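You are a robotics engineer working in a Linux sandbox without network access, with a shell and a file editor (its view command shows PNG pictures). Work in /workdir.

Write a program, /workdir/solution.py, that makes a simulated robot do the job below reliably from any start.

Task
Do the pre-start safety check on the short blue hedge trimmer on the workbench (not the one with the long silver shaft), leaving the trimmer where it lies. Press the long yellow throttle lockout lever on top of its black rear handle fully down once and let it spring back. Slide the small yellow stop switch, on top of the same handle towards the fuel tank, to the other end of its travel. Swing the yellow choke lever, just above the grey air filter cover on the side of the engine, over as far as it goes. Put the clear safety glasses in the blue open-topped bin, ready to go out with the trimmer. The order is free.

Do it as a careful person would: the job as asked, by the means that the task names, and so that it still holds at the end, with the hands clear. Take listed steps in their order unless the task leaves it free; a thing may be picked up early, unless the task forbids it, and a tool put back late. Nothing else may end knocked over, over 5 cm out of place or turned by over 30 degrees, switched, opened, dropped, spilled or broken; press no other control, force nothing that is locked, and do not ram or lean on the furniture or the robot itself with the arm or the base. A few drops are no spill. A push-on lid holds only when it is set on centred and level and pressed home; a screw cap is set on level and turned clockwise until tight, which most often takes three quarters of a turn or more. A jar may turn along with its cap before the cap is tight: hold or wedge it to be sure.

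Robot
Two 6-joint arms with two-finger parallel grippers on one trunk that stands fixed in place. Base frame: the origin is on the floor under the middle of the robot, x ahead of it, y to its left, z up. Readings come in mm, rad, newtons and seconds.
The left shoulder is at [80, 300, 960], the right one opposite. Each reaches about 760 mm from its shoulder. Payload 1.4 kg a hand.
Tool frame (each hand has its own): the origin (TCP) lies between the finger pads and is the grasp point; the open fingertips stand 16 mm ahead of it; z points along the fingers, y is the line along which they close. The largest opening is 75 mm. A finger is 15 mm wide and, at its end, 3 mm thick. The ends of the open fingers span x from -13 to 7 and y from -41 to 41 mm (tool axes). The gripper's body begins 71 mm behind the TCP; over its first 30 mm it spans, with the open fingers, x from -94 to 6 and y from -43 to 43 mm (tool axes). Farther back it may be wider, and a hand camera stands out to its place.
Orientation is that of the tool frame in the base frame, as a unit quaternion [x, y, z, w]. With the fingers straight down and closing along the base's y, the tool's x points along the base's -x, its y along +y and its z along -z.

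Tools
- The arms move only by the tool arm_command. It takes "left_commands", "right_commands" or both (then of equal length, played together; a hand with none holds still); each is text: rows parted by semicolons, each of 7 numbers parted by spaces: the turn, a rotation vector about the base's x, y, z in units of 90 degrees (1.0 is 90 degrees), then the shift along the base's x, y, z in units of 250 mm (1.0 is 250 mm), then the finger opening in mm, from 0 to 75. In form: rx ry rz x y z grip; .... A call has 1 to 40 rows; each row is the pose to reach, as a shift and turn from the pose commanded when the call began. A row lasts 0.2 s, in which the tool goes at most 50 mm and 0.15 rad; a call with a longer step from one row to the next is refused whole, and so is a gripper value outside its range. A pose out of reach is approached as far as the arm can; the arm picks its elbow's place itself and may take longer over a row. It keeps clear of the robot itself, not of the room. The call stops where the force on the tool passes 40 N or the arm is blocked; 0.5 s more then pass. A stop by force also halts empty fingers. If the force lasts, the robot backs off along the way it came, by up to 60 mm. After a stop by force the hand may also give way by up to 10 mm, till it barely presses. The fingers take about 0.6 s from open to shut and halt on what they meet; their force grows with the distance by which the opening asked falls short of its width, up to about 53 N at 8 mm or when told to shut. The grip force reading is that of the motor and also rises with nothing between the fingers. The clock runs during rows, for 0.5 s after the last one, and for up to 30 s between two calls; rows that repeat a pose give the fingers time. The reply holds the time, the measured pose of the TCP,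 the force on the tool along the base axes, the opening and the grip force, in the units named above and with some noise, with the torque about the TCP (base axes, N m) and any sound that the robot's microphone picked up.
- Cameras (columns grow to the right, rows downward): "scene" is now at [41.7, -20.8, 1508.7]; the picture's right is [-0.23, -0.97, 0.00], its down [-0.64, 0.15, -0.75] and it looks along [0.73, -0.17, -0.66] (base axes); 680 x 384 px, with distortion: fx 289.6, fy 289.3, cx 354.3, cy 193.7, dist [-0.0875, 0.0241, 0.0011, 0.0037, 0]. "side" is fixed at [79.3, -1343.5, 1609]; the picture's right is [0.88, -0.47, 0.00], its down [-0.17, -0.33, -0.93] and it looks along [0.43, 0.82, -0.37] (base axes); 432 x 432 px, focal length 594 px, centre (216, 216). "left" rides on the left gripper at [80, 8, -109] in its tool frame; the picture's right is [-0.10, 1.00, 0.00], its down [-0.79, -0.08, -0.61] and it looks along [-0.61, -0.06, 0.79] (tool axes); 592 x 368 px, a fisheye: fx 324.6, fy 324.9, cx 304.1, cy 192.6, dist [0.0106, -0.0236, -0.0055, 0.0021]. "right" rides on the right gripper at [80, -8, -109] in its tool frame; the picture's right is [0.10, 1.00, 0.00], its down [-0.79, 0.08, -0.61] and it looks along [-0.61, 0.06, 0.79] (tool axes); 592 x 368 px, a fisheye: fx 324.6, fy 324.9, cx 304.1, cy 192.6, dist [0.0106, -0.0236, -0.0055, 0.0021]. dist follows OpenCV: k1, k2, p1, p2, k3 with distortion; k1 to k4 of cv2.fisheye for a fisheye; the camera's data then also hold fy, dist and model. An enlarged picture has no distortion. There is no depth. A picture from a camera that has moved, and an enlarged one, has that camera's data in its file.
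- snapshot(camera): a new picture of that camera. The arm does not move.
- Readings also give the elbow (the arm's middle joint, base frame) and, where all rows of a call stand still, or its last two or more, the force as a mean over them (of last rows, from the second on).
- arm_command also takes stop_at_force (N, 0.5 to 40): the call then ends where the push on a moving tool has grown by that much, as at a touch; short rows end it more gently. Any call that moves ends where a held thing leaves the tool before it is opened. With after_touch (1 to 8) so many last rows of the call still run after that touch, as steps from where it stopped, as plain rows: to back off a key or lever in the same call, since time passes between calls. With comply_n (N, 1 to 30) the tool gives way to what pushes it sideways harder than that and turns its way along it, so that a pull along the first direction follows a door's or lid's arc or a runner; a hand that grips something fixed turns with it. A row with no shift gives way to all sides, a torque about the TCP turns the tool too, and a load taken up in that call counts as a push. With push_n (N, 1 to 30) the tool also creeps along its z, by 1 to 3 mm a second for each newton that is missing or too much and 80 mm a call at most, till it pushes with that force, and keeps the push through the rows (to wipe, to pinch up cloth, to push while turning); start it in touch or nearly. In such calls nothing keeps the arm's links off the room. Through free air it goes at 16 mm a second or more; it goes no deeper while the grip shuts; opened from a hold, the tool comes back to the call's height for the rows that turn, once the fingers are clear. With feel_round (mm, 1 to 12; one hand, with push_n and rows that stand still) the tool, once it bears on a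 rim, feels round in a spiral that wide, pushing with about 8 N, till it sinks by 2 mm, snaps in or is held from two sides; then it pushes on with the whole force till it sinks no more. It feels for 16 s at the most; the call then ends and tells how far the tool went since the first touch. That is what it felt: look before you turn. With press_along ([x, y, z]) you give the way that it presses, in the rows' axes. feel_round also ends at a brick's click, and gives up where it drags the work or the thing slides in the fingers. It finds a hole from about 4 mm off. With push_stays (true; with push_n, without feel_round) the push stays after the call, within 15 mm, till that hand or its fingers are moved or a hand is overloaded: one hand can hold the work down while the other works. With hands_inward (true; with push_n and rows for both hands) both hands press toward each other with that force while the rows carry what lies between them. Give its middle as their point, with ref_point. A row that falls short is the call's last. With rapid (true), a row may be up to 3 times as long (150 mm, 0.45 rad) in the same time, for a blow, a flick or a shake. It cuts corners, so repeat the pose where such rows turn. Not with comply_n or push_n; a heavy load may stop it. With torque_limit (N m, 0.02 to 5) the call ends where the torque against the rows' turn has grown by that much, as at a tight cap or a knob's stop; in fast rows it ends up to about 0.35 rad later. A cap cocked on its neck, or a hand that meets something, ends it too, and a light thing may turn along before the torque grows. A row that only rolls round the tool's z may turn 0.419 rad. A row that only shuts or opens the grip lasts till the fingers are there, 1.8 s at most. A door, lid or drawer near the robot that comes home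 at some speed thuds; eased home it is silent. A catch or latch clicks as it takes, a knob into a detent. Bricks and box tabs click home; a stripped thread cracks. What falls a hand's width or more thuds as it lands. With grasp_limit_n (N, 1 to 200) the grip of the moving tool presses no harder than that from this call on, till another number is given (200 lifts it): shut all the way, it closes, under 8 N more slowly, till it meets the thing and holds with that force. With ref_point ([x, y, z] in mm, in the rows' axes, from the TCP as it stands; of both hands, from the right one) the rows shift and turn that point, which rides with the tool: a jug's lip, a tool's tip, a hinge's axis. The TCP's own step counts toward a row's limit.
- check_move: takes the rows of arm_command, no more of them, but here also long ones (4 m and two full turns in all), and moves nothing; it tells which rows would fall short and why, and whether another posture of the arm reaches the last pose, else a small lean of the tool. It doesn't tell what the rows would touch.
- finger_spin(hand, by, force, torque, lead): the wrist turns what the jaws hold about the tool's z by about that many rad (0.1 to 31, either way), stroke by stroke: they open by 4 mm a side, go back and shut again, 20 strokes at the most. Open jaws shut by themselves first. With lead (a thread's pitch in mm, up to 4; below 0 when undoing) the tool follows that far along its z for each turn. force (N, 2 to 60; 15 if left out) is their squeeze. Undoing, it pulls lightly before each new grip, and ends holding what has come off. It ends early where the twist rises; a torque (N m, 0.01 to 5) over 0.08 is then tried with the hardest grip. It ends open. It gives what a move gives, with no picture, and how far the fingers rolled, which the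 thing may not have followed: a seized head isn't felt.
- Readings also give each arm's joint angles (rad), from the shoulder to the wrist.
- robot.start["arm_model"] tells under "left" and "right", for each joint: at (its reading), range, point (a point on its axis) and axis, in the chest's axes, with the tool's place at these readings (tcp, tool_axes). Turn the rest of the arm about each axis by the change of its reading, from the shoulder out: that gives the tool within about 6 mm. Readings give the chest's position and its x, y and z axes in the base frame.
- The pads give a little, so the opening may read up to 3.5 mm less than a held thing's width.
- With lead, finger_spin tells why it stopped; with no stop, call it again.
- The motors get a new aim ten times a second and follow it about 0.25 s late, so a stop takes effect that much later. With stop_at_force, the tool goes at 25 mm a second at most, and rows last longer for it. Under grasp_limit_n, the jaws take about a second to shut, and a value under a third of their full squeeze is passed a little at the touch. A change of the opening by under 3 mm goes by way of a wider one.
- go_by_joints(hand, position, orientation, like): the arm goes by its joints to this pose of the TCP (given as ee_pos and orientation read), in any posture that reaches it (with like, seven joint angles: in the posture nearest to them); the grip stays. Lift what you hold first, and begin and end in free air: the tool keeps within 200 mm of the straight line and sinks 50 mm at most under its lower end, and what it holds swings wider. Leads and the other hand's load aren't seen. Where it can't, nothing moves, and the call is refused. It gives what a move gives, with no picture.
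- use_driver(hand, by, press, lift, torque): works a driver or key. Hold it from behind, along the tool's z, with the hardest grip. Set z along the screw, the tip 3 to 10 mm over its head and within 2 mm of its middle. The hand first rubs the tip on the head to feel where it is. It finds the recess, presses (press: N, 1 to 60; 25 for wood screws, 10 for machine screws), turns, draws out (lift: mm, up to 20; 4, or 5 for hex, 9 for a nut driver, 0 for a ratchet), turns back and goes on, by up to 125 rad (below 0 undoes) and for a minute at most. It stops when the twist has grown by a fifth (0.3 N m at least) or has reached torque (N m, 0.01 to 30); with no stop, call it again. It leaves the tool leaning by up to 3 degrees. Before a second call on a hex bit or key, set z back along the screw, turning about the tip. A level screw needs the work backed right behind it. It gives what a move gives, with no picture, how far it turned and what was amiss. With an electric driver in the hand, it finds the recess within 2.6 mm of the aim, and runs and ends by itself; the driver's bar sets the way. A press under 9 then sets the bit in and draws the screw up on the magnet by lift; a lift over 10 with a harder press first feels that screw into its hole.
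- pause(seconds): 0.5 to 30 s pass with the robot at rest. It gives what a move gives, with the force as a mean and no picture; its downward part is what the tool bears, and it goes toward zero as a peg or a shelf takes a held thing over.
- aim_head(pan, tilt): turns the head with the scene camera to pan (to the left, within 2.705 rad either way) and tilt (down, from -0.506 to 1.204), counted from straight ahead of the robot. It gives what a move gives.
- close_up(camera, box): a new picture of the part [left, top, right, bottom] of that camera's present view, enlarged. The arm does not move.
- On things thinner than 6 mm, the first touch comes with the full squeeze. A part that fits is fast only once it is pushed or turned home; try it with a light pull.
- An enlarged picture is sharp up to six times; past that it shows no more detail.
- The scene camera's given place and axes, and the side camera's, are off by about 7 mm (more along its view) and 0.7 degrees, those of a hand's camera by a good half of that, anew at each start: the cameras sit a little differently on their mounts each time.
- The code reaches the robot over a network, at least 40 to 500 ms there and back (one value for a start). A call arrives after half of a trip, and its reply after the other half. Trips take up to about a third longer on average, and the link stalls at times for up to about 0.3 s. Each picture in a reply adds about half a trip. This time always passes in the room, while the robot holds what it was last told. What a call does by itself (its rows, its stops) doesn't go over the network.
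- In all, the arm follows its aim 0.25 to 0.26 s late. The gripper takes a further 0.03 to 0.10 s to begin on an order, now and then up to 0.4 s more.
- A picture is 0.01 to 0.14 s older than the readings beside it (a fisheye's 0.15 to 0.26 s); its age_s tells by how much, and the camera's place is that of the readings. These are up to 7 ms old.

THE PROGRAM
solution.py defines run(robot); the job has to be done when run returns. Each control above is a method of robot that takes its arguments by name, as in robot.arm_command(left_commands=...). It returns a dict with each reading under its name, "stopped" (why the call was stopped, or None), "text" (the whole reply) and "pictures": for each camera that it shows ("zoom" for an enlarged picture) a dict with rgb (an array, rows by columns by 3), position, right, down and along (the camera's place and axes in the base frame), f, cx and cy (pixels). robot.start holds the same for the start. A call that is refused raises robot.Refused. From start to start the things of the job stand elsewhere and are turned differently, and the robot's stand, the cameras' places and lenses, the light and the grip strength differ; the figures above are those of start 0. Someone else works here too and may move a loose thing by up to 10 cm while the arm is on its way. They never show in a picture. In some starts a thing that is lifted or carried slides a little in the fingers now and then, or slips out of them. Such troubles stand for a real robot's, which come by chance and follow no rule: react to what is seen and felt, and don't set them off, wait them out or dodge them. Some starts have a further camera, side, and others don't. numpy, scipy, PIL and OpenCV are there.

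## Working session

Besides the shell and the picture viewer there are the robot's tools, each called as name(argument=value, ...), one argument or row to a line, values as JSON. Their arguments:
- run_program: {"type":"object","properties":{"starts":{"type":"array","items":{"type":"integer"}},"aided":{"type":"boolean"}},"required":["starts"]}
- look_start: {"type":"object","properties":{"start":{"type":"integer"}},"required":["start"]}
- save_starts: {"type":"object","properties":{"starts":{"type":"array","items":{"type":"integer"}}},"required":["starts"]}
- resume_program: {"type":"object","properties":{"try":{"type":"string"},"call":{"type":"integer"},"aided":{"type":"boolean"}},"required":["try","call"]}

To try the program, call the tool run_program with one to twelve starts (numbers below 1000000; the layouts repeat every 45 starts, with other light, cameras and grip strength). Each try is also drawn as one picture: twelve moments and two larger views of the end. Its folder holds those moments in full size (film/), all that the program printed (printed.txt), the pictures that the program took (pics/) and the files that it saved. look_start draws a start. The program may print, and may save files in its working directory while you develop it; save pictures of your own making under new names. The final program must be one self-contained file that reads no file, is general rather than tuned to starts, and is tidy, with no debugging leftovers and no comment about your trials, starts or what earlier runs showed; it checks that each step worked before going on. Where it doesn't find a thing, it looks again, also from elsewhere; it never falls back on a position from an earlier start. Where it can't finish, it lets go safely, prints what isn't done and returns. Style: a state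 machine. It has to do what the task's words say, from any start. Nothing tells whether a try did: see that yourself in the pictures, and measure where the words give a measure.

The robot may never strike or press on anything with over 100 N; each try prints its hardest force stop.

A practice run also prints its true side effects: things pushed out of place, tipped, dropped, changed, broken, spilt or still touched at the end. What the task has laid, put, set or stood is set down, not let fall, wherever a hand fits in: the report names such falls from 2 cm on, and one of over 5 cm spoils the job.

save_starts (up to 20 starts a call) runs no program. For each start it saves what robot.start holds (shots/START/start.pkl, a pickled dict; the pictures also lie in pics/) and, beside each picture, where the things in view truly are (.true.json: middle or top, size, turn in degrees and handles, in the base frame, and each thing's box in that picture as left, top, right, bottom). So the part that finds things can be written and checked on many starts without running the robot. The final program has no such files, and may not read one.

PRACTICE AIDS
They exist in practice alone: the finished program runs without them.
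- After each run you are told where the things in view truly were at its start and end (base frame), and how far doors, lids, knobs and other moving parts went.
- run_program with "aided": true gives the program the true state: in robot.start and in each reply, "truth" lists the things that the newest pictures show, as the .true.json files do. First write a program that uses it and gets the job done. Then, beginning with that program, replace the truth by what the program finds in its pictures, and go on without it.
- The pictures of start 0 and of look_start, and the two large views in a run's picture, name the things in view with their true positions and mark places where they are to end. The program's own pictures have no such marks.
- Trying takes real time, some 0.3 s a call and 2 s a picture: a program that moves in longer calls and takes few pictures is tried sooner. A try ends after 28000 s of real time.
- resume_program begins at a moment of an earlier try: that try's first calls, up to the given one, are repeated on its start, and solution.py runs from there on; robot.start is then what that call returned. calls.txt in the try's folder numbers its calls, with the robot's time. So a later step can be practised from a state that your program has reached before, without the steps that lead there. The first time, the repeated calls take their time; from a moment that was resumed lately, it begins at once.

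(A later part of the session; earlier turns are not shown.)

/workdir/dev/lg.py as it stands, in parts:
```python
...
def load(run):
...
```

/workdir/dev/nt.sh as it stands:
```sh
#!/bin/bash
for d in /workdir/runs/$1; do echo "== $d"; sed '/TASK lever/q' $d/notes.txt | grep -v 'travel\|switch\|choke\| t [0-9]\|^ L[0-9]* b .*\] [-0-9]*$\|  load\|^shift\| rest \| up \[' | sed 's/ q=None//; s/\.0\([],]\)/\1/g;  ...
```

run_program(
  starts=[29,30,32,33,34,35,37,39],
  aided=true,
)

```text
start 29: the program ran to its end; ended at 214 s after 126 calls; force stops 0; side effects: none; picture: runs/037_start29/film.png
truly, at the start (base frame, mm): short hedge trimmer throttle lockout lever middle [640.0, 357.0, 1046.0], turned to -0.0 degrees (shut 0.0, open 9.0); short hedge trimmer stop switch middle [640.0, 298.0, 1065.0], slid to -0.0 (shut 0.0, open 11.0); short hedge trimmer choke lever middle [578.0, 86.0, 1065.0], turned to 0.0 degrees (shut 0.0, open 45.0); safety glasses middle [486.0, -69.0, 941.0], turned -96.0 degrees; parts bin middle [609.0, -337.0, 982.0], turned 46.0 degrees; safety glasses right temple middle [509.0, -76.0, 947.0], turned to -0.0 degrees (shut 0.0, open 88.0); safety glasses left temple middle [517.0, -68.0, 947.0], turned to -0.0 degrees (shut 0.0, open 88.0); short hedge trimmer primer bulb middle [582.0, 145.0, 995.0], slid to -0.0 (shut 0.0, open 6.0); short hedge trimmer filter cover knob middle [536.0, 92.0, 1023.0], turned to 0.0 degrees (shut 0.0, open 90.0); short hedge trimmer air filter cover middle [551.0, 92.0, 1024.0], turned to 0.0 degrees (shut 0.0, open 100.0); short hedge trimmer throttle trigger middle [640.0, 319.0, 1012.0], turned to -0.0 degrees (shut 0.0, open 22.0); short hedge trimmer fuel cap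 middle [640.0, 217.0, 1062.0], turned -90.0 degrees; short hedge trimmer starter handle middle [595.0, 182.0, 1123.0], slid to -0.0 (shut 0.0, open 450.0); short hedge trimmer middle [642.0, 173.0, 1024.0], turned -90.0 degrees; short hedge trimmer spark plug boot middle [605.0, 17.0, 1036.0], turned to -0.0 degrees (shut 0.0, open 38.0)
truly, at the end (base frame, mm): short hedge trimmer throttle lockout lever middle [640.0, 357.0, 1046.0], turned to -0.0 degrees (shut 0.0, open 9.0); short hedge trimmer stop switch middle [640.0, 287.0, 1067.0], slid to 11.0 (shut 0.0, open 11.0); short hedge trimmer choke lever middle [570.0, 93.0, 1065.0], turned to 45.0 degrees (shut 0.0, open 45.0); safety glasses middle [585.0, -328.0, 945.0], turned -1.0 degrees; parts bin middle [609.0, -337.0, 982.0], turned 46.0 degrees
truly, parts that move: short hedge trimmer throttle lockout lever turns from 0 (shut) to 9 (open) degrees: -0 at the start, -0 to 9 on the way, -0 at the end; short hedge trimmer stop switch slides from 0 (shut) to 11 (open) mm: -0 at the start, -0 to 11 on the way, 11 at the end; short hedge trimmer choke lever turns from 0 (shut) to 45 (open) degrees: 0 at the start, 0 to 45 on the way, 45 at the end; safety glasses right temple turns from 0 (shut) to 88 (open) degrees: -0 at the start, -0 to 0.7 on the way, 0.6 at the end; safety glasses left temple turns from 0 (shut) to 88 (open) degrees: -0 at the start, -0 to 0.4 on the way, 0 at the end; short hedge trimmer primer bulb slides from 0 (shut) to 6 (open) mm: -0 at the start, -0 to -0 on the way, -0 at the end; short hedge trimmer filter cover knob turns from 0 (shut) to 90 (open) degrees: 0 at the start, 0 to 0 on the way, 0 at the end; short hedge trimmer air filter cover turns from 0 (shut) to 100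 (open) degrees: 0 at the start, 0 to 0.5 on the way, 0.5 at the end
Trouble: the glasses could not be recognised from the hand.
The whole job is done.

start 30: the program ran to its end; ended at 159 s after 115 calls; force stops 0; side effects: none; picture: runs/037_start30/film.png
truly, at the start (base frame, mm): short hedge trimmer throttle lockout lever middle [690.0, 381.0, 1046.0], turned to -0.0 degrees (shut 0.0, open 9.0); short hedge trimmer stop switch middle [690.0, 322.0, 1065.0], slid to -0.0 (shut 0.0, open 11.0); short hedge trimmer choke lever middle [628.0, 110.0, 1065.0], turned to 0.0 degrees (shut 0.0, open 45.0); safety glasses middle [513.0, -75.0, 941.0], turned 61.0 degrees; parts bin middle [703.0, -361.0, 982.0], turned -156.0 degrees; safety glasses left temple middle [484.0, -64.0, 947.0], turned to -0.0 degrees (shut 0.0, open 88.0); safety glasses right temple middle [494.0, -59.0, 947.0], turned to 0.0 degrees (shut 0.0, open 88.0); short hedge trimmer primer bulb middle [632.0, 169.0, 995.0], slid to -0.0 (shut 0.0, open 6.0); short hedge trimmer filter cover knob middle [586.0, 116.0, 1023.0], turned to 0.0 degrees (shut 0.0, open 90.0); short hedge trimmer air filter cover middle [601.0, 116.0, 1024.0], turned to 0.0 degrees (shut 0.0, open 100.0); short hedge trimmer throttle trigger middle [690.0, 343.0, 1012.0], turned to -0.0 degrees (shut 0.0, open 22.0); short hedge trimmer fuel cap middle [690.0, 241.0, 1062.0], turned -90.0 degrees; short hedge trimmer starter handle middle [645.0, 206.0, 1123.0], slid to -0.0 (shut 0.0, open 450.0); short hedge trimmer middle [692.0, 197.0, 1024.0], turned -90.0 degrees; short hedge trimmer spark plug boot middle [655.0, 41.0, 1036.0], turned to -0.0 degrees (shut 0.0, open 38.0)
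truly, at the end (base frame, mm): short hedge trimmer throttle lockout lever middle [690.0, 381.0, 1046.0], turned to -0.0 degrees (shut 0.0, open 9.0); short hedge trimmer stop switch middle [690.0, 311.0, 1067.0], slid to 11.0 (shut 0.0, open 11.0); short hedge trimmer choke lever middle [620.0, 117.0, 1065.0], turned to 45.0 degrees (shut 0.0, open 45.0); safety glasses middle [687.0, -332.0, 945.0], turned -11.0 degrees; parts bin middle [703.0, -361.0, 982.0], turned -156.0 degrees
truly, parts that move: short hedge trimmer throttle lockout lever turns from 0 (shut) to 9 (open) degrees: -0 at the start, -0 to 8.9 on the way, -0 at the end; short hedge trimmer stop switch slides from 0 (shut) to 11 (open) mm: -0 at the start, -0 to 11 on the way, 11 at the end; short hedge trimmer choke lever turns from 0 (shut) to 45 (open) degrees: 0 at the start, 0 to 45 on the way, 45 at the end; safety glasses left temple turns from 0 (shut) to 88 (open) degrees: -0 at the start, -0 to 8.3 on the way, 7.2 at the end; safety glasses right temple turns from 0 (shut) to 88 (open) degrees: 0 at the start, 0 to 6.9 on the way, 5.1 at the end; short hedge trimmer primer bulb slides from 0 (shut) to 6 (open) mm: -0 at the start, -0 to -0 on the way, -0 at the end; short hedge trimmer filter cover knob turns from 0 (shut) to 90 (open) degrees: 0 at the start, 0 to 0 on the way, 0 at the end; short hedge trimmer air filter cover turns from 0 (shut) to 100 (open) degrees: 0 at the start, 0 to 0.5 on the way, 0.5 at the end
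The whole job is done.

start 32: the program ran to its end; ended at 219 s after 117 calls; force stops 0; side effects: none; picture: runs/037_start32/film.png
truly, at the start (base frame, mm): short hedge trimmer throttle lockout lever middle [690.0, 367.0, 1046.0], turned to -0.0 degrees (shut 0.0, open 9.0); short hedge trimmer stop switch middle [690.0, 308.0, 1065.0], slid to -0.0 (shut 0.0, open 11.0); short hedge trimmer choke lever middle [628.0, 96.0, 1065.0], turned to 0.0 degrees (shut 0.0, open 45.0); safety glasses middle [512.0, -67.0, 941.0], turned 121.0 degrees; parts bin middle [668.0, -340.0, 982.0], turned 61.0 degrees; safety glasses left temple middle [488.0, -87.0, 947.0], turned to 0.0 degrees (shut 0.0, open 88.0); short hedge trimmer primer bulb middle [632.0, 155.0, 995.0], slid to -0.0 (shut 0.0, open 6.0); safety glasses right temple middle [490.0, -76.0, 947.0], turned to -0.0 degrees (shut 0.0, open 88.0); short hedge trimmer filter cover knob middle [586.0, 102.0, 1023.0], turned to 0.0 degrees (shut 0.0, open 90.0); short hedge trimmer air filter cover middle [601.0, 102.0, 1024.0], turned to 0.0 degrees (shut 0.0, open 100.0); short hedge trimmer throttle trigger middle [690.0, 329.0, 1012.0], turned to -0.0 degrees (shut 0.0, open 22.0); short hedge trimmer fuel cap middle [690.0, 227.0, 1062.0], turned -90.0 degrees; short hedge trimmer starter handle middle [645.0, 192.0, 1123.0], slid to -0.0 (shut 0.0, open 450.0); short hedge trimmer middle [692.0, 183.0, 1024.0], turned -90.0 degrees; short hedge trimmer spark plug boot middle [655.0, 27.0, 1036.0], turned to -0.0 degrees (shut 0.0, open 38.0)
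truly, at the end (base frame, mm): short hedge trimmer throttle lockout lever middle [690.0, 367.0, 1046.0], turned to -0.0 degrees (shut 0.0, open 9.0); short hedge trimmer stop switch middle [690.0, 297.0, 1067.0], slid to 11.0 (shut 0.0, open 11.0); short hedge trimmer choke lever middle [620.0, 103.0, 1065.0], turned to 45.0 degrees (shut 0.0, open 45.0); safety glasses middle [636.0, -319.0, 945.0], turned -172.0 degrees; parts bin middle [668.0, -340.0, 982.0], turned 61.0 degrees
truly, parts that move: short hedge trimmer throttle lockout lever turns from 0 (shut) to 9 (open) degrees: -0 at the start, -0 to 9 on the way, -0 at the end; short hedge trimmer stop switch slides from 0 (shut) to 11 (open) mm: -0 at the start, -0 to 11 on the way, 11 at the end; short hedge trimmer choke lever turns from 0 (shut) to 45 (open) degrees: 0 at the start, 0 to 45 on the way, 45 at the end; safety glasses left temple turns from 0 (shut) to 88 (open) degrees: 0 at the start, 0 to 0.1 on the way, -0 at the end; short hedge trimmer primer bulb slides from 0 (shut) to 6 (open) mm: -0 at the start, -0 to -0 on the way, -0 at the end; safety glasses right temple turns from 0 (shut) to 88 (open) degrees: -0 at the start, -0 to 0.3 on the way, 0.3 at the end; short hedge trimmer filter cover knob turns from 0 (shut) to 90 (open) degrees: 0 at the start, 0 to 0 on the way, 0 at the end; short hedge trimmer air filter cover turns from 0 (shut) to 100 (open) degrees: 0 at the start, 0 to 0 on the way, 0 at the end
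Trouble: the glasses could not be recognised from the hand.
The whole job is done.

start 33: the program ran to its end; ended at 175 s after 131 calls; force stops 0; side effects: none; picture: runs/037_start33/film.png
truly, at the start (base frame, mm): short hedge trimmer throttle lockout lever middle [640.0, 344.0, 1046.0], turned to -0.0 degrees (shut 0.0, open 9.0); short hedge trimmer stop switch middle [640.0, 285.0, 1065.0], slid to -0.0 (shut 0.0, open 11.0); short hedge trimmer choke lever middle [578.0, 73.0, 1065.0], turned to 0.0 degrees (shut 0.0, open 45.0); safety glasses middle [463.0, -117.0, 941.0], turned -113.0 degrees; parts bin middle [607.0, -318.0, 982.0], turned 95.0 degrees; safety glasses right temple middle [483.0, -131.0, 947.0], turned to -0.0 degrees (shut 0.0, open 88.0); safety glasses left temple middle [493.0, -125.0, 947.0], turned to -0.0 degrees (shut 0.0, open 88.0); short hedge trimmer primer bulb middle [582.0, 132.0, 995.0], slid to -0.0 (shut 0.0, open 6.0); short hedge trimmer filter cover knob middle [536.0, 79.0, 1023.0], turned to 0.0 degrees (shut 0.0, open 90.0); short hedge trimmer throttle trigger middle [640.0, 306.0, 1012.0], turned to -0.0 degrees (shut 0.0, open 22.0); short hedge trimmer air filter cover middle [551.0, 79.0, 1024.0], turned to 0.0 degrees (shut 0.0, open 100.0); short hedge trimmer fuel cap middle [640.0, 204.0, 1062.0], turned -90.0 degrees; short hedge trimmer starter handle middle [595.0, 169.0, 1123.0], slid to -0.0 (shut 0.0, open 450.0); short hedge trimmer middle [642.0, 160.0, 1024.0], turned -90.0 degrees; short hedge trimmer spark plug boot middle [605.0, 4.0, 1036.0], turned to -0.0 degrees (shut 0.0, open 38.0)
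truly, at the end (base frame, mm): short hedge trimmer throttle lockout lever middle [640.0, 344.0, 1046.0], turned to -0.0 degrees (shut 0.0, open 9.0); short hedge trimmer stop switch middle [640.0, 274.0, 1067.0], slid to 11.0 (shut 0.0, open 11.0); short hedge trimmer choke lever middle [570.0, 80.0, 1065.0], turned to 45.0 degrees (shut 0.0, open 45.0); safety glasses middle [596.0, -324.0, 945.0], turned 165.0 degrees; parts bin middle [607.0, -318.0, 982.0], turned 95.0 degrees
truly, parts that move: short hedge trimmer throttle lockout lever turns from 0 (shut) to 9 (open) degrees: -0 at the start, -0 to 9 on the way, -0 at the end; short hedge trimmer stop switch slides from 0 (shut) to 11 (open) mm: -0 at the start, -0 to 11 on the way, 11 at the end; short hedge trimmer choke lever turns from 0 (shut) to 45 (open) degrees: 0 at the start, 0 to 45 on the way, 45 at the end; safety glasses right temple turns from 0 (shut) to 88 (open) degrees: -0 at the start, -0 to -0 on the way, 0 at the end; safety glasses left temple turns from 0 (shut) to 88 (open) degrees: -0 at the start, -0 to -0 on the way, 0 at the end; short hedge trimmer primer bulb slides from 0 (shut) to 6 (open) mm: -0 at the start, -0 to -0 on the way, -0 at the end; short hedge trimmer filter cover knob turns from 0 (shut) to 90 (open) degrees: 0 at the start, 0 to 0 on the way, 0 at the end; short hedge trimmer throttle trigger turns from 0 (shut) to 22 (open) degrees: -0 at the start, -0 to -0 on the way, -0 at the end
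Trouble: the hand could not be lined up with the trimmer.
The whole job is done.

start 34: the program ran to its end; ended at 187 s after 113 calls; force stops 0; side effects: none; picture: runs/037_start34/film.png
truly, at the start (base frame, mm): short hedge trimmer throttle lockout lever middle [640.0, 173.0, 1046.0], turned to -0.0 degrees (shut 0.0, open 9.0); short hedge trimmer stop switch middle [640.0, 114.0, 1065.0], slid to -0.0 (shut 0.0, open 11.0); short hedge trimmer choke lever middle [578.0, -98.0, 1065.0], turned to 0.0 degrees (shut 0.0, open 45.0); safety glasses middle [457.0, -208.0, 941.0], turned 86.0 degrees; parts bin middle [559.0, -546.0, 982.0], turned -138.0 degrees; safety glasses left temple middle [426.0, -210.0, 947.0], turned to -0.0 degrees (shut 0.0, open 88.0); safety glasses right temple middle [433.0, -202.0, 947.0], turned to -0.0 degrees (shut 0.0, open 88.0); short hedge trimmer filter cover knob middle [536.0, -92.0, 1023.0], turned to 0.0 degrees (shut 0.0, open 90.0); short hedge trimmer air filter cover middle [551.0, -92.0, 1024.0], turned to 0.0 degrees (shut 0.0, open 100.0); short hedge trimmer spark plug boot middle [605.0, -167.0, 1036.0], turned to -0.0 degrees (shut 0.0, open 38.0); short hedge trimmer throttle trigger middle [640.0, 135.0, 1012.0], turned to -0.0 degrees (shut 0.0, open 22.0); short hedge trimmer primer bulb middle [582.0, -39.0, 995.0], slid to -0.0 (shut 0.0, open 6.0); short hedge trimmer middle [642.0, -11.0, 1024.0], turned -90.0 degrees
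truly, at the end (base frame, mm): short hedge trimmer throttle lockout lever middle [640.0, 173.0, 1046.0], turned to -0.0 degrees (shut 0.0, open 9.0); short hedge trimmer stop switch middle [640.0, 103.0, 1067.0], slid to 11.0 (shut 0.0, open 11.0); short hedge trimmer choke lever middle [570.0, -91.0, 1065.0], turned to 45.0 degrees (shut 0.0, open 45.0); safety glasses middle [546.0, -546.0, 945.0], turned -49.0 degrees; parts bin middle [559.0, -546.0, 982.0], turned -138.0 degrees
truly, parts that move: short hedge trimmer throttle lockout lever turns from 0 (shut) to 9 (open) degrees: -0 at the start, -0 to 9 on the way, -0 at the end; short hedge trimmer stop switch slides from 0 (shut) to 11 (open) mm: -0 at the start, -0 to 11 on the way, 11 at the end; short hedge trimmer choke lever turns from 0 (shut) to 45 (open) degrees: 0 at the start, 0 to 45 on the way, 45 at the end; safety glasses left temple turns from 0 (shut) to 88 (open) degrees: -0 at the start, -0 to 2.7 on the way, 0.9 at the end; safety glasses right temple turns from 0 (shut) to 88 (open) degrees: -0 at the start, -0 to 1.2 on the way, 0.8 at the end; short hedge trimmer filter cover knob turns from 0 (shut) to 90 (open) degrees: 0 at the start, 0 to 0 on the way, 0 at the end; short hedge trimmer air filter cover turns from 0 (shut) to 100 (open) degrees: 0 at the start, 0 to 0 on the way, 0 at the end; short hedge trimmer spark plug boot turns from 0 (shut) to 38 (open) degrees: -0 at the start, -0 to -0 on the way, -0 at the end
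The whole job is done.

start 35: the program ran to its end; ended at 192 s after 128 calls; force stops 0; side effects: none; picture: runs/037_start35/film.png
truly, at the start (base frame, mm): short hedge trimmer throttle lockout lever middle [590.0, 285.0, 1046.0], turned to -0.0 degrees (shut 0.0, open 9.0); short hedge trimmer stop switch middle [590.0, 226.0, 1065.0], slid to -0.0 (shut 0.0, open 11.0); short hedge trimmer choke lever middle [528.0, 14.0, 1065.0], turned to 0.0 degrees (shut 0.0, open 45.0); safety glasses middle [426.0, -73.0, 941.0], turned -110.0 degrees; parts bin middle [587.0, -408.0, 982.0], turned 154.0 degrees; safety glasses right temple middle [447.0, -85.0, 947.0], turned to -0.0 degrees (shut 0.0, open 88.0); safety glasses left temple middle [457.0, -80.0, 947.0], turned to -0.0 degrees (shut 0.0, open 88.0); short hedge trimmer throttle trigger middle [590.0, 247.0, 1012.0], turned to -0.0 degrees (shut 0.0, open 22.0); short hedge trimmer primer bulb middle [532.0, 73.0, 995.0], slid to -0.0 (shut 0.0, open 6.0); short hedge trimmer filter cover knob middle [486.0, 20.0, 1023.0], turned to 0.0 degrees (shut 0.0, open 90.0); short hedge trimmer air filter cover middle [501.0, 20.0, 1024.0], turned to 0.0 degrees (shut 0.0, open 100.0); short hedge trimmer fuel cap middle [590.0, 145.0, 1062.0], turned -90.0 degrees; short hedge trimmer spark plug boot middle [555.0, -55.0, 1036.0], turned to -0.0 degrees (shut 0.0, open 38.0); short hedge trimmer starter handle middle [545.0, 110.0, 1123.0], slid to -0.0 (shut 0.0, open 450.0); short hedge trimmer middle [592.0, 101.0, 1024.0], turned -90.0 degrees
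truly, at the end (base frame, mm): short hedge trimmer throttle lockout lever middle [590.0, 285.0, 1046.0], turned to -0.0 degrees (shut 0.0, open 9.0); short hedge trimmer stop switch middle [590.0, 215.0, 1067.0], slid to 11.0 (shut 0.0, open 11.0); short hedge trimmer choke lever middle [520.0, 21.0, 1065.0], turned to 45.0 degrees (shut 0.0, open 45.0); safety glasses middle [581.0, -399.0, 945.0], turned -68.0 degrees; parts bin middle [587.0, -408.0, 982.0], turned 154.0 degrees
truly, parts that move: short hedge trimmer throttle lockout lever turns from 0 (shut) to 9 (open) degrees: -0 at the start, -0 to 9 on the way, -0 at the end; short hedge trimmer stop switch slides from 0 (shut) to 11 (open) mm: -0 at the start, -0 to 11 on the way, 11 at the end; short hedge trimmer choke lever turns from 0 (shut) to 45 (open) degrees: 0 at the start, 0 to 45 on the way, 45 at the end; safety glasses right temple turns from 0 (shut) to 88 (open) degrees: -0 at the start, -0 to 0.3 on the way, 0.1 at the end; safety glasses left temple turns from 0 (shut) to 88 (open) degrees: -0 at the start, -0 to 0.1 on the way, -0 at the end; short hedge trimmer throttle trigger turns from 0 (shut) to 22 (open) degrees: -0 at the start, -0 to -0 on the way, -0 at the end; short hedge trimmer primer bulb slides from 0 (shut) to 6 (open) mm: -0 at the start, -0 to -0 on the way, -0 at the end; short hedge trimmer filter cover knob turns from 0 (shut) to 90 (open) degrees: 0 at the start, 0 to 0 on the way, 0 at the end
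Trouble: the glasses could not be recognised from the hand.
The whole job is done.

start 37: the program ran to its end; ended at 177 s after 125 calls; force stops 1, the hardest at 40 N; side effects: none; picture: runs/037_start37/film.png
truly, at the start (base frame, mm): short hedge trimmer throttle lockout lever middle [590.0, 357.0, 1046.0], turned to -0.0 degrees (shut 0.0, open 9.0); short hedge trimmer stop switch middle [590.0, 298.0, 1065.0], slid to -0.0 (shut 0.0, open 11.0); short hedge trimmer choke lever middle [528.0, 86.0, 1065.0], turned to 0.0 degrees (shut 0.0, open 45.0); safety glasses middle [429.0, -16.0, 941.0], turned -80.0 degrees; parts bin middle [525.0, -313.0, 982.0], turned 53.0 degrees; short hedge trimmer primer bulb middle [532.0, 145.0, 995.0], slid to -0.0 (shut 0.0, open 6.0); short hedge trimmer filter cover knob middle [486.0, 92.0, 1023.0], turned to 0.0 degrees (shut 0.0, open 90.0); short hedge trimmer throttle trigger middle [590.0, 319.0, 1012.0], turned to -0.0 degrees (shut 0.0, open 22.0); short hedge trimmer air filter cover middle [501.0, 92.0, 1024.0], turned to 0.0 degrees (shut 0.0, open 100.0); safety glasses left temple middle [459.0, -6.0, 947.0], turned to -0.0 degrees (shut 0.0, open 88.0); short hedge trimmer fuel cap middle [590.0, 217.0, 1062.0], turned -90.0 degrees; safety glasses right temple middle [453.0, -16.0, 947.0], turned to -0.0 degrees (shut 0.0, open 88.0); short hedge trimmer starter handle middle [545.0, 182.0, 1123.0], slid to -0.0 (shut 0.0, open 450.0); short hedge trimmer middle [592.0, 173.0, 1024.0], turned -90.0 degrees; short hedge trimmer spark plug boot middle [555.0, 17.0, 1036.0], turned to -0.0 degrees (shut 0.0, open 38.0)
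truly, at the end (base frame, mm): short hedge trimmer throttle lockout lever middle [590.0, 357.0, 1046.0], turned to -0.0 degrees (shut 0.0, open 9.0); short hedge trimmer stop switch middle [590.0, 287.0, 1067.0], slid to 11.0 (shut 0.0, open 11.0); short hedge trimmer choke lever middle [520.0, 93.0, 1065.0], turned to 44.9 degrees (shut 0.0, open 45.0); safety glasses middle [568.0, -317.0, 944.0], turned 120.0 degrees; parts bin middle [526.0, -313.0, 982.0], turned 53.0 degrees
truly, parts that move: short hedge trimmer throttle lockout lever turns from 0 (shut) to 9 (open) degrees: -0 at the start, -0 to 9 on the way, -0 at the end; short hedge trimmer stop switch slides from 0 (shut) to 11 (open) mm: -0 at the start, -0 to 11 on the way, 11 at the end; short hedge trimmer choke lever turns from 0 (shut) to 45 (open) degrees: 0 at the start, 0 to 45 on the way, 44.9 at the end; short hedge trimmer primer bulb slides from 0 (shut) to 6 (open) mm: -0 at the start, -0 to -0 on the way, -0 at the end; short hedge trimmer filter cover knob turns from 0 (shut) to 90 (open) degrees: 0 at the start, 0 to 0 on the way, 0 at the end; short hedge trimmer throttle trigger turns from 0 (shut) to 22 (open) degrees: -0 at the start, -0 to -0 on the way, -0 at the end; short hedge trimmer air filter cover turns from 0 (shut) to 100 (open) degrees: 0 at the start, 0 to 0 on the way, 0 at the end; safety glasses left temple turns from 0 (shut) to 88 (open) degrees: -0 at the start, -0 to 88 on the way, 88 at the end
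Trouble: the right arm was stopped: stopped in row 3 (right hand): the force on the tool passed its limit at 40 N (the readings are from after the stop); the commanded pose is now the measured one.
The whole job is done.

start 39: the program ran to its end; ended at 227 s after 129 calls; force stops 0; side effects: none; picture: runs/037_start39/film.png
truly, at the start (base frame, mm): short hedge trimmer throttle lockout lever middle [640.0, 357.0, 1046.0], turned to -0.0 degrees (shut 0.0, open 9.0); short hedge trimmer stop switch middle [640.0, 298.0, 1065.0], slid to -0.0 (shut 0.0, open 11.0); short hedge trimmer choke lever middle [578.0, 86.0, 1065.0], turned to 0.0 degrees (shut 0.0, open 45.0); safety glasses middle [511.0, -93.0, 941.0], turned -90.0 degrees; parts bin middle [603.0, -340.0, 982.0], turned 52.0 degrees; safety glasses right temple middle [535.0, -97.0, 947.0], turned to -0.0 degrees (shut 0.0, open 88.0); safety glasses left temple middle [542.0, -88.0, 947.0], turned to -0.0 degrees (shut 0.0, open 88.0); short hedge trimmer primer bulb middle [582.0, 145.0, 995.0], slid to -0.0 (shut 0.0, open 6.0); short hedge trimmer filter cover knob middle [536.0, 92.0, 1023.0], turned to 0.0 degrees (shut 0.0, open 90.0); short hedge trimmer air filter cover middle [551.0, 92.0, 1024.0], turned to 0.0 degrees (shut 0.0, open 100.0); short hedge trimmer throttle trigger middle [640.0, 319.0, 1012.0], turned to -0.0 degrees (shut 0.0, open 22.0); short hedge trimmer fuel cap middle [640.0, 217.0, 1062.0], turned -90.0 degrees; short hedge trimmer starter handle middle [595.0, 182.0, 1123.0], slid to -0.0 (shut 0.0, open 450.0); short hedge trimmer middle [642.0, 173.0, 1024.0], turned -90.0 degrees; short hedge trimmer spark plug boot middle [605.0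, 17.0, 1036.0], turned to -0.0 degrees (shut 0.0, open 38.0)
truly, at the end (base frame, mm): short hedge trimmer throttle lockout lever middle [640.0, 357.0, 1046.0], turned to -0.0 degrees (shut 0.0, open 9.0); short hedge trimmer stop switch middle [640.0, 287.0, 1067.0], slid to 11.0 (shut 0.0, open 11.0); short hedge trimmer choke lever middle [570.0, 93.0, 1065.0], turned to 45.0 degrees (shut 0.0, open 45.0); safety glasses middle [602.0, -320.0, 945.0], turned -167.0 degrees; parts bin middle [603.0, -340.0, 982.0], turned 52.0 degrees
truly, parts that move: short hedge trimmer throttle lockout lever turns from 0 (shut) to 9 (open) degrees: -0 at the start, -0 to 9 on the way, -0 at the end; short hedge trimmer stop switch slides from 0 (shut) to 11 (open) mm: -0 at the start, -0 to 11 on the way, 11 at the end; short hedge trimmer choke lever turns from 0 (shut) to 45 (open) degrees: 0 at the start, 0 to 45 on the way, 45 at the end; safety glasses right temple turns from 0 (shut) to 88 (open) degrees: -0 at the start, -0 to 0.3 on the way, 0 at the end; safety glasses left temple turns from 0 (shut) to 88 (open) degrees: -0 at the start, -0 to 0.6 on the way, 0.5 at the end; short hedge trimmer primer bulb slides from 0 (shut) to 6 (open) mm: -0 at the start, -0 to -0 on the way, -0 at the end; short hedge trimmer filter cover knob turns from 0 (shut) to 90 (open) degrees: 0 at the start, 0 to 0 on the way, 0 at the end; short hedge trimmer air filter cover turns from 0 (shut) to 100 (open) degrees: 0 at the start, 0 to 0 on the way, 0 at the end
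Trouble: the glasses could not be recognised from the hand.
The whole job is done.
```

```bash
cd /workdir/dev; for s in 29 32 35 39 37; do ./nt.sh "037_start$s" 32; done
```

```text
== /workdir/runs/037_start29
TASK glasses 1|edge -216.0 0.29|direct 28 612|plan 0 28 16 x=26 dip=79 lean=20 q=[29 24 83 59 18 108] -> fall=10 low=1 tilt=18 roll=-7 clear=6 q=[-4 53 31 67 -5 -24]| L4 g 0.90 j=4/1 tip=[ 21 -43 83]| L5 g 0.14 LOST j=2/2 tip=[ 20 -20 51]|TROUBLE the glasses could not be recognised from the hand|TASK glasses 2|edge -216.0 0.29|direct 27 921|plan 0 27 15 x=27 dip=73 lean=20 q=[16 21 88 49 12 78] -> fall=6 low=0 tilt=15 roll=-10 clear=3 q=[-5 53 32 64 -1 -22]| L10 g 0.91 j=3/1 tip=[ 16 -33 83]| L11 g 0.88 j=3/1 tip=[ 19 -25 47]| L12 g 0.90 j=2/0 tip=[ 26 -10 18]|gap 4.7| L13 g held 0.86/0.78 j=4/4 tip=[ 27 -15 14]| L14 b 0.80/0.90 j=4/1 tip=[-100 124 201]| L15 g held 0.96/0.95 j=1/1 tip=[ 27 -15 15]|re 10 f7| L16 g held 0.87/0.86 j=1/1 tip=[ 27 -14 14]| L18 b 0.86/0.86 j=9/1 tip=[-21 2 164]|re 12 f7| L20 b 0.90/0.88 j=2/1 tip=[-17 -4 126]|re 11 f7| L22 b 0.96/0.90 j=5/1 tip=[-12 -4 75]|re 11 f7|release [ 0.2 -4.5 -9.5] 4.8 [ 0.7 -0.9 1.2]|[([583 -329 956] -2 12 [919 993])|gap 0.1| L23 b 0.89/0.76 j=8/4 tip=[-62 57 194]| pale 2789 1.0|[([585 -328 945] -1 0 [924 967])|
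== /workdir/runs/037_start32
TASK glasses 1|edge -212.0 0.3|direct 31 635|plan 0 31 11 x=-25 dip=79 lean=20 q=[26 40 59 64 15 101] -> fall=17 low=0 tilt=28 roll=4 clear=6 q=[1 51 35 55 4 11]| L4 g 0.31 LOST j=27/9 tip=[ 10 -14 66]|TROUBLE the glasses could not be recognised from the hand|TASK glasses 2|edge -212.0 0.3|direct 34 987|plan 0 34 12 x=-25 dip=84 lean=20 q=[17 36 65 62 12 108] -> fall=20 low=0 tilt=34 roll=9 clear=11 q=[0 53 31 58 -3 11]| L9 g 0.99 j=16/3 tip=[ 2 6 86]| L10 g 0.88 j=3/1 tip=[-15 -12 47]| L11 g 0.80 j=1/1 tip=[-22 -23 16]|gap 4.8| L12 g held 0.78/0.62 j=3/6 tip=[-21 -17 16]| L13 b 0.86/0.87 j=10/4 tip=[-81 154 196]| L14 g held 0.87/0.85 j=2/1 tip=[-22 -17 15]|re 21 f18| L15 g held 0.81/0.79 j=1/0 tip=[-22 -18 16]| L17 b 0.79/0.85 j=4/1 tip=[ 16 48 181]|re 21 f17| L19 b 0.89/0.76 j=3/1 tip=[ 19 42 138]|re 21 f17| L21 b 0.95/0.87 j=2/1 tip=[27 32 90]|re 21 f17|release [ 0.7 -3.4 -8.8] 4.9 [5.5 0.2 6.4]|[([631 -319 967] -173 28 [913 1022])|gap 0.1| L22 b 0.85/0.89 j=14/2 tip=[-67 99 175]| pale 4346 0.71|[([636 -319 945] -172 0 [924 967])|TASK lever 1|
== /workdir/runs/037_start35
TASK glasses 1|edge -216.0 0.3|direct 27 1056|plan 0 27 13 x=46 dip=85 lean=10 q=[23 17 90 64 8 97] -> fall=13 low=0 tilt=27 roll=7 clear=9 q=[-18 53 31 65 4 19]| L4 g 0.87 j=30/3 tip=[64 0 82]| L5 g 0.15 LOST j=21/2 tip=[58 -8 63]|TROUBLE the glasses could not be recognised from the hand|TASK glasses 2|edge -220.0 0.29|direct 22 977|plan 0 22 7 x=36 dip=79 lean=10 q=[14 15 93 61 11 82] -> fall=11 low=2 tilt=21 roll=10 clear=5 q=[-19 53 31 65 5 25]| L10 g 0.98 j=27/3 tip=[ 52 -14 80]| L11 g 0.94 j=1/1 tip=[ 33 -18 49]| L12 g 0.85 j=5/1 tip=[ 27 -12 20]|gap 4.7| L13 g held 0.88/0.79 j=6/5 tip=[ 28 -15 18]| L14 b 0.85/0.74 j=28/7 tip=[102 2 163]| L15 g held 0.92/0.89 j=2/1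 tip=[ 28 -14 16]|re 10 f10| L16 g held 0.88/0.85 j=1/1 tip=[ 28 -13 16]| L18 b 0.92/0.85 j=19/3 tip=[ 20 55 166]|re 11 f9| L19 g held 0.87/0.86 j=0/0 tip=[ 28 -13 17]| L21 b 0.90/0.94 j=9/0 tip=[ 12 47 125]|re 10 f8| L23 b 0.94/0.97 j=5/1 tip=[ 3 34 77]|re 10 f7|release [ 2.8 0.1 -6.4] 4.7 [-2. -0.3 0.5]|[([574 -397 953] -72 14 [918 989])|gap 0.0| L24 b 0.92/0.77 j=29/6 tip=[ 90 64 199]| pale 2416 0.69|
== /workdir/runs/037_start39
TASK glasses 1|edge -216.0 0.3|direct 30 641|plan 0 30 11 x=21 dip=72 lean=10 q=[23 32 70 65 -16 -75] -> fall=6 low=5 tilt=10 roll=7 clear=1 q=[-7 49 39 76 -20 -30]| L4 g 0.74 j=15/6 tip=[ 41 -36 83]| L5 g 0.17 LOST j=16/1 tip=[32 -3 47]|TROUBLE the glasses could not be recognised from the hand|TASK glasses 2|edge -216.0 0.3|direct 14 633|plan 0 14 6 x=31 dip=61 lean=0 q=[28 26 79 60 -26 -56] -> fall=2 low=0 tilt=5 roll=3 clear=3 q=[-7 47 43 72 -18 -33]| L10 g 0.71 j=14/4 tip=[ 59 -21 75]| L11 g 0.75 j=5/1 tip=[41 -8 49]| L12 g 0.72 j=1/0 tip=[ 39 -12 47]| L13 g 0.80 j=3/1 tip=[ 26 -13 15]|gap 4.1| L14 g held 0.85/0.80 j=2/3 tip=[ 26 -17 16]| L15 b 0.80/0.77 j=18/4 tip=[-175 95 167]| L16 g held 0.83/0.80 j=2/2 tip=[ 25 -15 15]|re 10 f3| L17 g held 0.78/0.77 j=1/0 tip=[ 25 -16 15]| L19 b 0.94/0.88 j=10/3 tip=[-16 50 165]|re 8 f4| L20 g held 0.78/0.78 j=0/0 tip=[ 26 -16 15]| L22 b 0.93/0.86 j=5/1 tip=[ -6 52 119]|re 8 f4| L24 b 0.98/0.89 j=5/2 tip=[-7 43 71]|re 8 f4|release [-1.6 0.9 -7.8] 4.1 [-0.1 -0.4 1.9]|[([602 -320 951] -168 6 [922 981])|gap 0.0| L25 b 0.90/1.00 j=28/3 tip=[-47 85 196]|
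== /workdir/runs/037_start37
TASK glasses 1|edge -220.0 0.3|direct 10 660|plan 0 10 5 x=-48 dip=66 lean=0 q=[40 36 65 50 -13 -22] -> fall=2 low=2 tilt=9 roll=9 clear=8 q=[-3 47 44 63 17 50]| L4 g 0.80 j=27/3 tip=[-50 -7 99]| L5 g 0.91 j=5/4 tip=[-40 -8 43]| err [ 1. -0.8 2.9]| L6 g 0.94 j=1/0 tip=[-44 -9 45]| L7 g 0.83 j=4/2 tip=[-47 -6 19]|gap 3.8| L8 g held 0.79/0.73 j=4/2 tip=[-48 -3 14]| L9 b 0.85/0.73 j=33/4 tip=[-25 143 202]| L10 g held 0.88/0.80 j=4/2 tip=[-47 -6 18]|re 0 f-0| L11 g held 0.72/0.67 j=3/2 tip=[-47 -9 19]| L13 b 0.84/0.91 j=18/1 tip=[-13 -44 160]|re 0 f-0| L14 g held 0.70/0.64 j=3/3 tip=[-48 -6 18]| L16 b 0.78/0.91 j=6/0 tip=[ 9 -56 135]|re 0 f-0| L17 g held 0.50/0.25 LOST j=28/41 tip=[-69 -3 0]| L19 b 0.88/0.90 j=7/1 tip=[ 17 -66 93]|re 0 f-0| !! stopped in row 3 (right hand): the force on the tool passed its limit at 40 N (the readings are from after the stop); the commanded pose is now th|TROUBLE the right arm was stopped: stopped in row 3 (right hand): the force on the tool passed its limit at 40 N (the readings are from after the stop|release [-2.2 -2.4 4.1] 0.1 [-5. -4.3 -1.5]|[([568 -317 944] 120 90 [920 969])|gap 0.0|TASK glasses 2| L25 b 0.90/0.88 j=27/5 tip=[-54 57 200]| pale 3531 0.86|[([568 -317 944] 120 90 [920 969])|
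```

```bash
cd /workdir/dev; cat lh.py | head -40; python3 lh.py 037_29:4,5 037_32:4 037_35:4,5 037_39:5
```

```text
from lg import *
ims=[]; cache={}
for a in sys.argv[1:]:
    run,i=a.split(':'); run=run.replace('_','_start'); L=cache.setdefault(run,None) or load(run); cache[run]=L
    for i in i.split(','):
        im=picture(L[int(i)]); im=cv2.resize(im,(494,307),interpolation=cv2.INTER_AREA); cv2.putText(im,run[9:]+':'+i,(5,20),0,.6,(255,255,0),2); ims.append(im)
sheet(ims,3)
(614, 1482, 3)
```

View /workdir/dev/v.png

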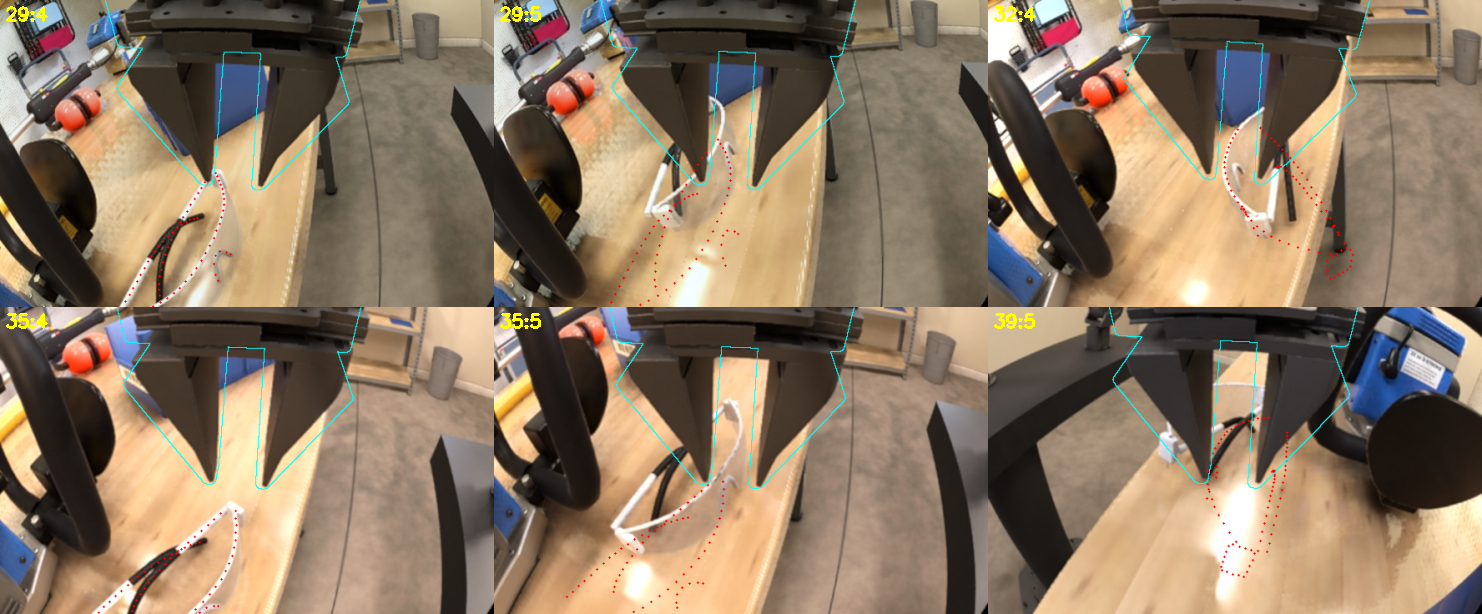

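```bash
cd /workdir/dev; python3 - <<'E'
from lg import *
for r,ii in (('037_start29',(4,5)),('037_start32',(3,4)),('037_start35',(4,5)),('037_start39',(4,5))):
    L=load(r)
    print(r,[[(t['centre'],t.get('yaw')) for t in L[i]['truth'] if t['name']=='safety glasses'] for i in ii])
E
grep -n 'load\|replan\|watch\|travel' ../runs/037_start37/notes.txt | head -30 | cut -c1-220; python3 lh.py 037_37:11,13,14,16,17,19
```

```text
037_start29 [[([486.0, -69.0, 941.0], -96.0)], [([507.0, -144.0, 941.0], -80.0)]]
037_start32 [[([512.0, -67.0, 941.0], 121.0)], [([533.0, -132.0, 941.0], 105.0)]]
037_start35 [[([426.0, -73.0, 941.0], -110.0)], [([431.0, -142.0, 941.0], -94.0)]]
037_start39 [[([511.0, -93.0, 941.0], -90.0)], [([457.0, -31.0, 941.0], -109.0)]]
1:  travel left 11 [209. 241.]
2:  travel right 9 [211. 381.]
13:  travel right 17 [223. 329. 401. 218.]
15:  travel right 22 [ 87.  11.  42. 129.]
22:  load 3.8 [([426.0, -17.0, 993.0], -80.0, 7, [966.0, 1021.0]), ([525.0, -313.0, 982.0], 53.0, 0, [920.0, 1045.0])]
24:  travel right 17 [74. 46. 62.]
26:  load 3.7 [([344.0, -278.0, 1122.0], -162.0, 9, [1089.0, 1155.0]), ([525.0, -313.0, 982.0], 53.0, 0, [920.0, 1045.0])]
28:replan 0 x=-45 dip=67 fwd=33 lean=0 q=None -> fall=-0 low=2 tilt=11 roll=8 clear=12 q=[-6, 51, 38, 74, 9, 43]
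29:  travel right 10 [122. 203.  -5.]
30:  load 3.8 [([506.0, -344.0, 1072.0], 164.0, 19, [1030.0, 1113.0]), ([525.0, -313.0, 982.0], 53.0, 0, [920.0, 1045.0])]
32: L12 b watch 0.97/0.80 d=5 False [ 547 -312  920] 53
34:replan 0 x=-44 dip=65 fwd=32 lean=0 q=None -> fall=-0 low=2 tilt=12 roll=11 clear=13 q=[-4, 53, 34, 74, 9, 44]
35:  load 4.6 [([527.0, -334.0, 1049.0], 165.0, 14, [1012.0, 1086.0]), ([525.0, -313.0, 982.0], 53.0, 0, [920.0, 1045.0])]
37: L15 b watch 0.95/0.91 d=9 False [ 547 -316  920] 52
39:replan 0 x=-46 dip=63 fwd=32 lean=0 q=None -> fall=-0 low=2 tilt=11 roll=12 clear=12 q=[-4, 51, 38, 70, 8, 43]
40:  load 16.5 [([541.0, -332.0, 1019.0], 161.0, 16, [987.0, 1051.0]), ([525.0, -313.0, 982.0], 53.0, 0, [920.0, 1045.0])]
42: L18 b watch 0.96/0.96 d=13 False [ 551 -319  920] 52
44:replan 0 x=-46 dip=63 fwd=32 lean=0 q=None -> fall=-0 low=2 tilt=12 roll=13 clear=12 q=[-3, 55, 33, 73, 7, 43]
47:  travel right 26 [65. 46. 34.]
51:  travel right 25 [ 98.  53. 120.]
60:  travel right 12 [180. 250. 170.  55.]
66:  travel right 12 [173. 279. 187.  68.]
67:  travel left 17 [224. 242. 646. 532.]
69:  travel left 11 [186.  89. 562. 456.]
71:  travel left 17 [ 47.  51. 520. 430.]
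82:  travel left 16 [ 69.  28. 486. 392.]
93:  travel left 6 [111.  38. 475. 369.]
95:  travel left 5 [ 97.  49. 349. 238.]
110:  travel left 21 [112.  65. 362. 251.]
(614, 1482, 3)
```

View /workdir/dev/v.png

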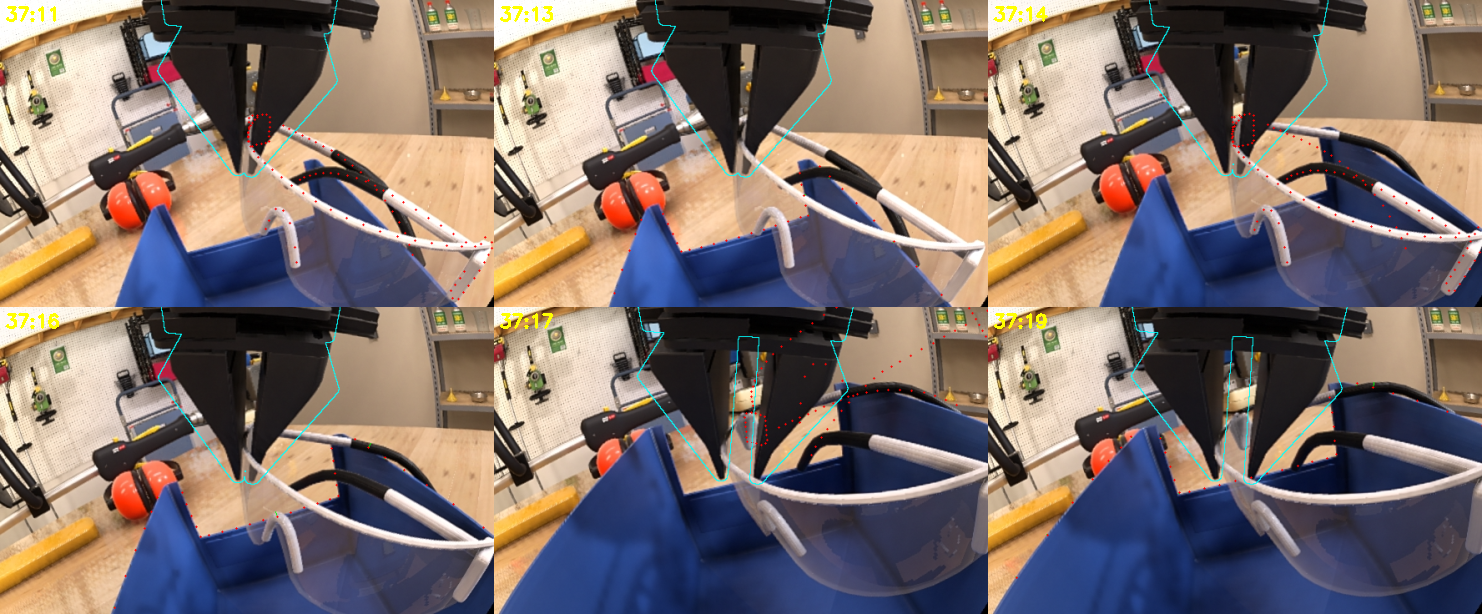

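```bash
cd /workdir/dev; python3 lh.py 037_37:6,7,8,10,11,12; python3 - <<'E'
from lg import *
L=load('037_start37')
for i in (4,6,7,8,10,11,14,17):
    print(i,[(t['name'][15:],t['centre'],t.get('now')) for t in L[i]['truth'] if 'temple' in t['name']])
E
```

```text
(614, 1482, 3)
4 [('left temple', [459.0, -6.0, 947.0], -0.0), ('right temple', [453.0, -16.0, 947.0], -0.0)]
6 [('left temple', [459.0, -6.0, 947.0], -0.0), ('right temple', [453.0, -16.0, 947.0], -0.0)]
7 [('left temple', [459.0, -6.0, 947.0], -0.0), ('right temple', [453.0, -16.0, 947.0], -0.0)]
8 [('left temple', [455.0, -8.0, 1002.0], 0.1), ('right temple', [449.0, -18.0, 1001.0], 0.1)]
10 [('left temple', [356.0, -306.0, 1130.0], 0.1), ('right temple', [346.0, -302.0, 1128.0], 0.0)]
11 [('left temple', [501.0, -377.0, 1070.0], 1.9), ('right temple', [495.0, -366.0, 1070.0], 0.0)]
14 [('right temple', [517.0, -356.0, 1049.0], 0.1), ('left temple', [527.0, -400.0, 1046.0], 32.3)]
17 [('right temple', [530.0, -352.0, 1031.0], 0.1), ('left temple', [541.0, -404.0, 1041.0], 40.7)]
```

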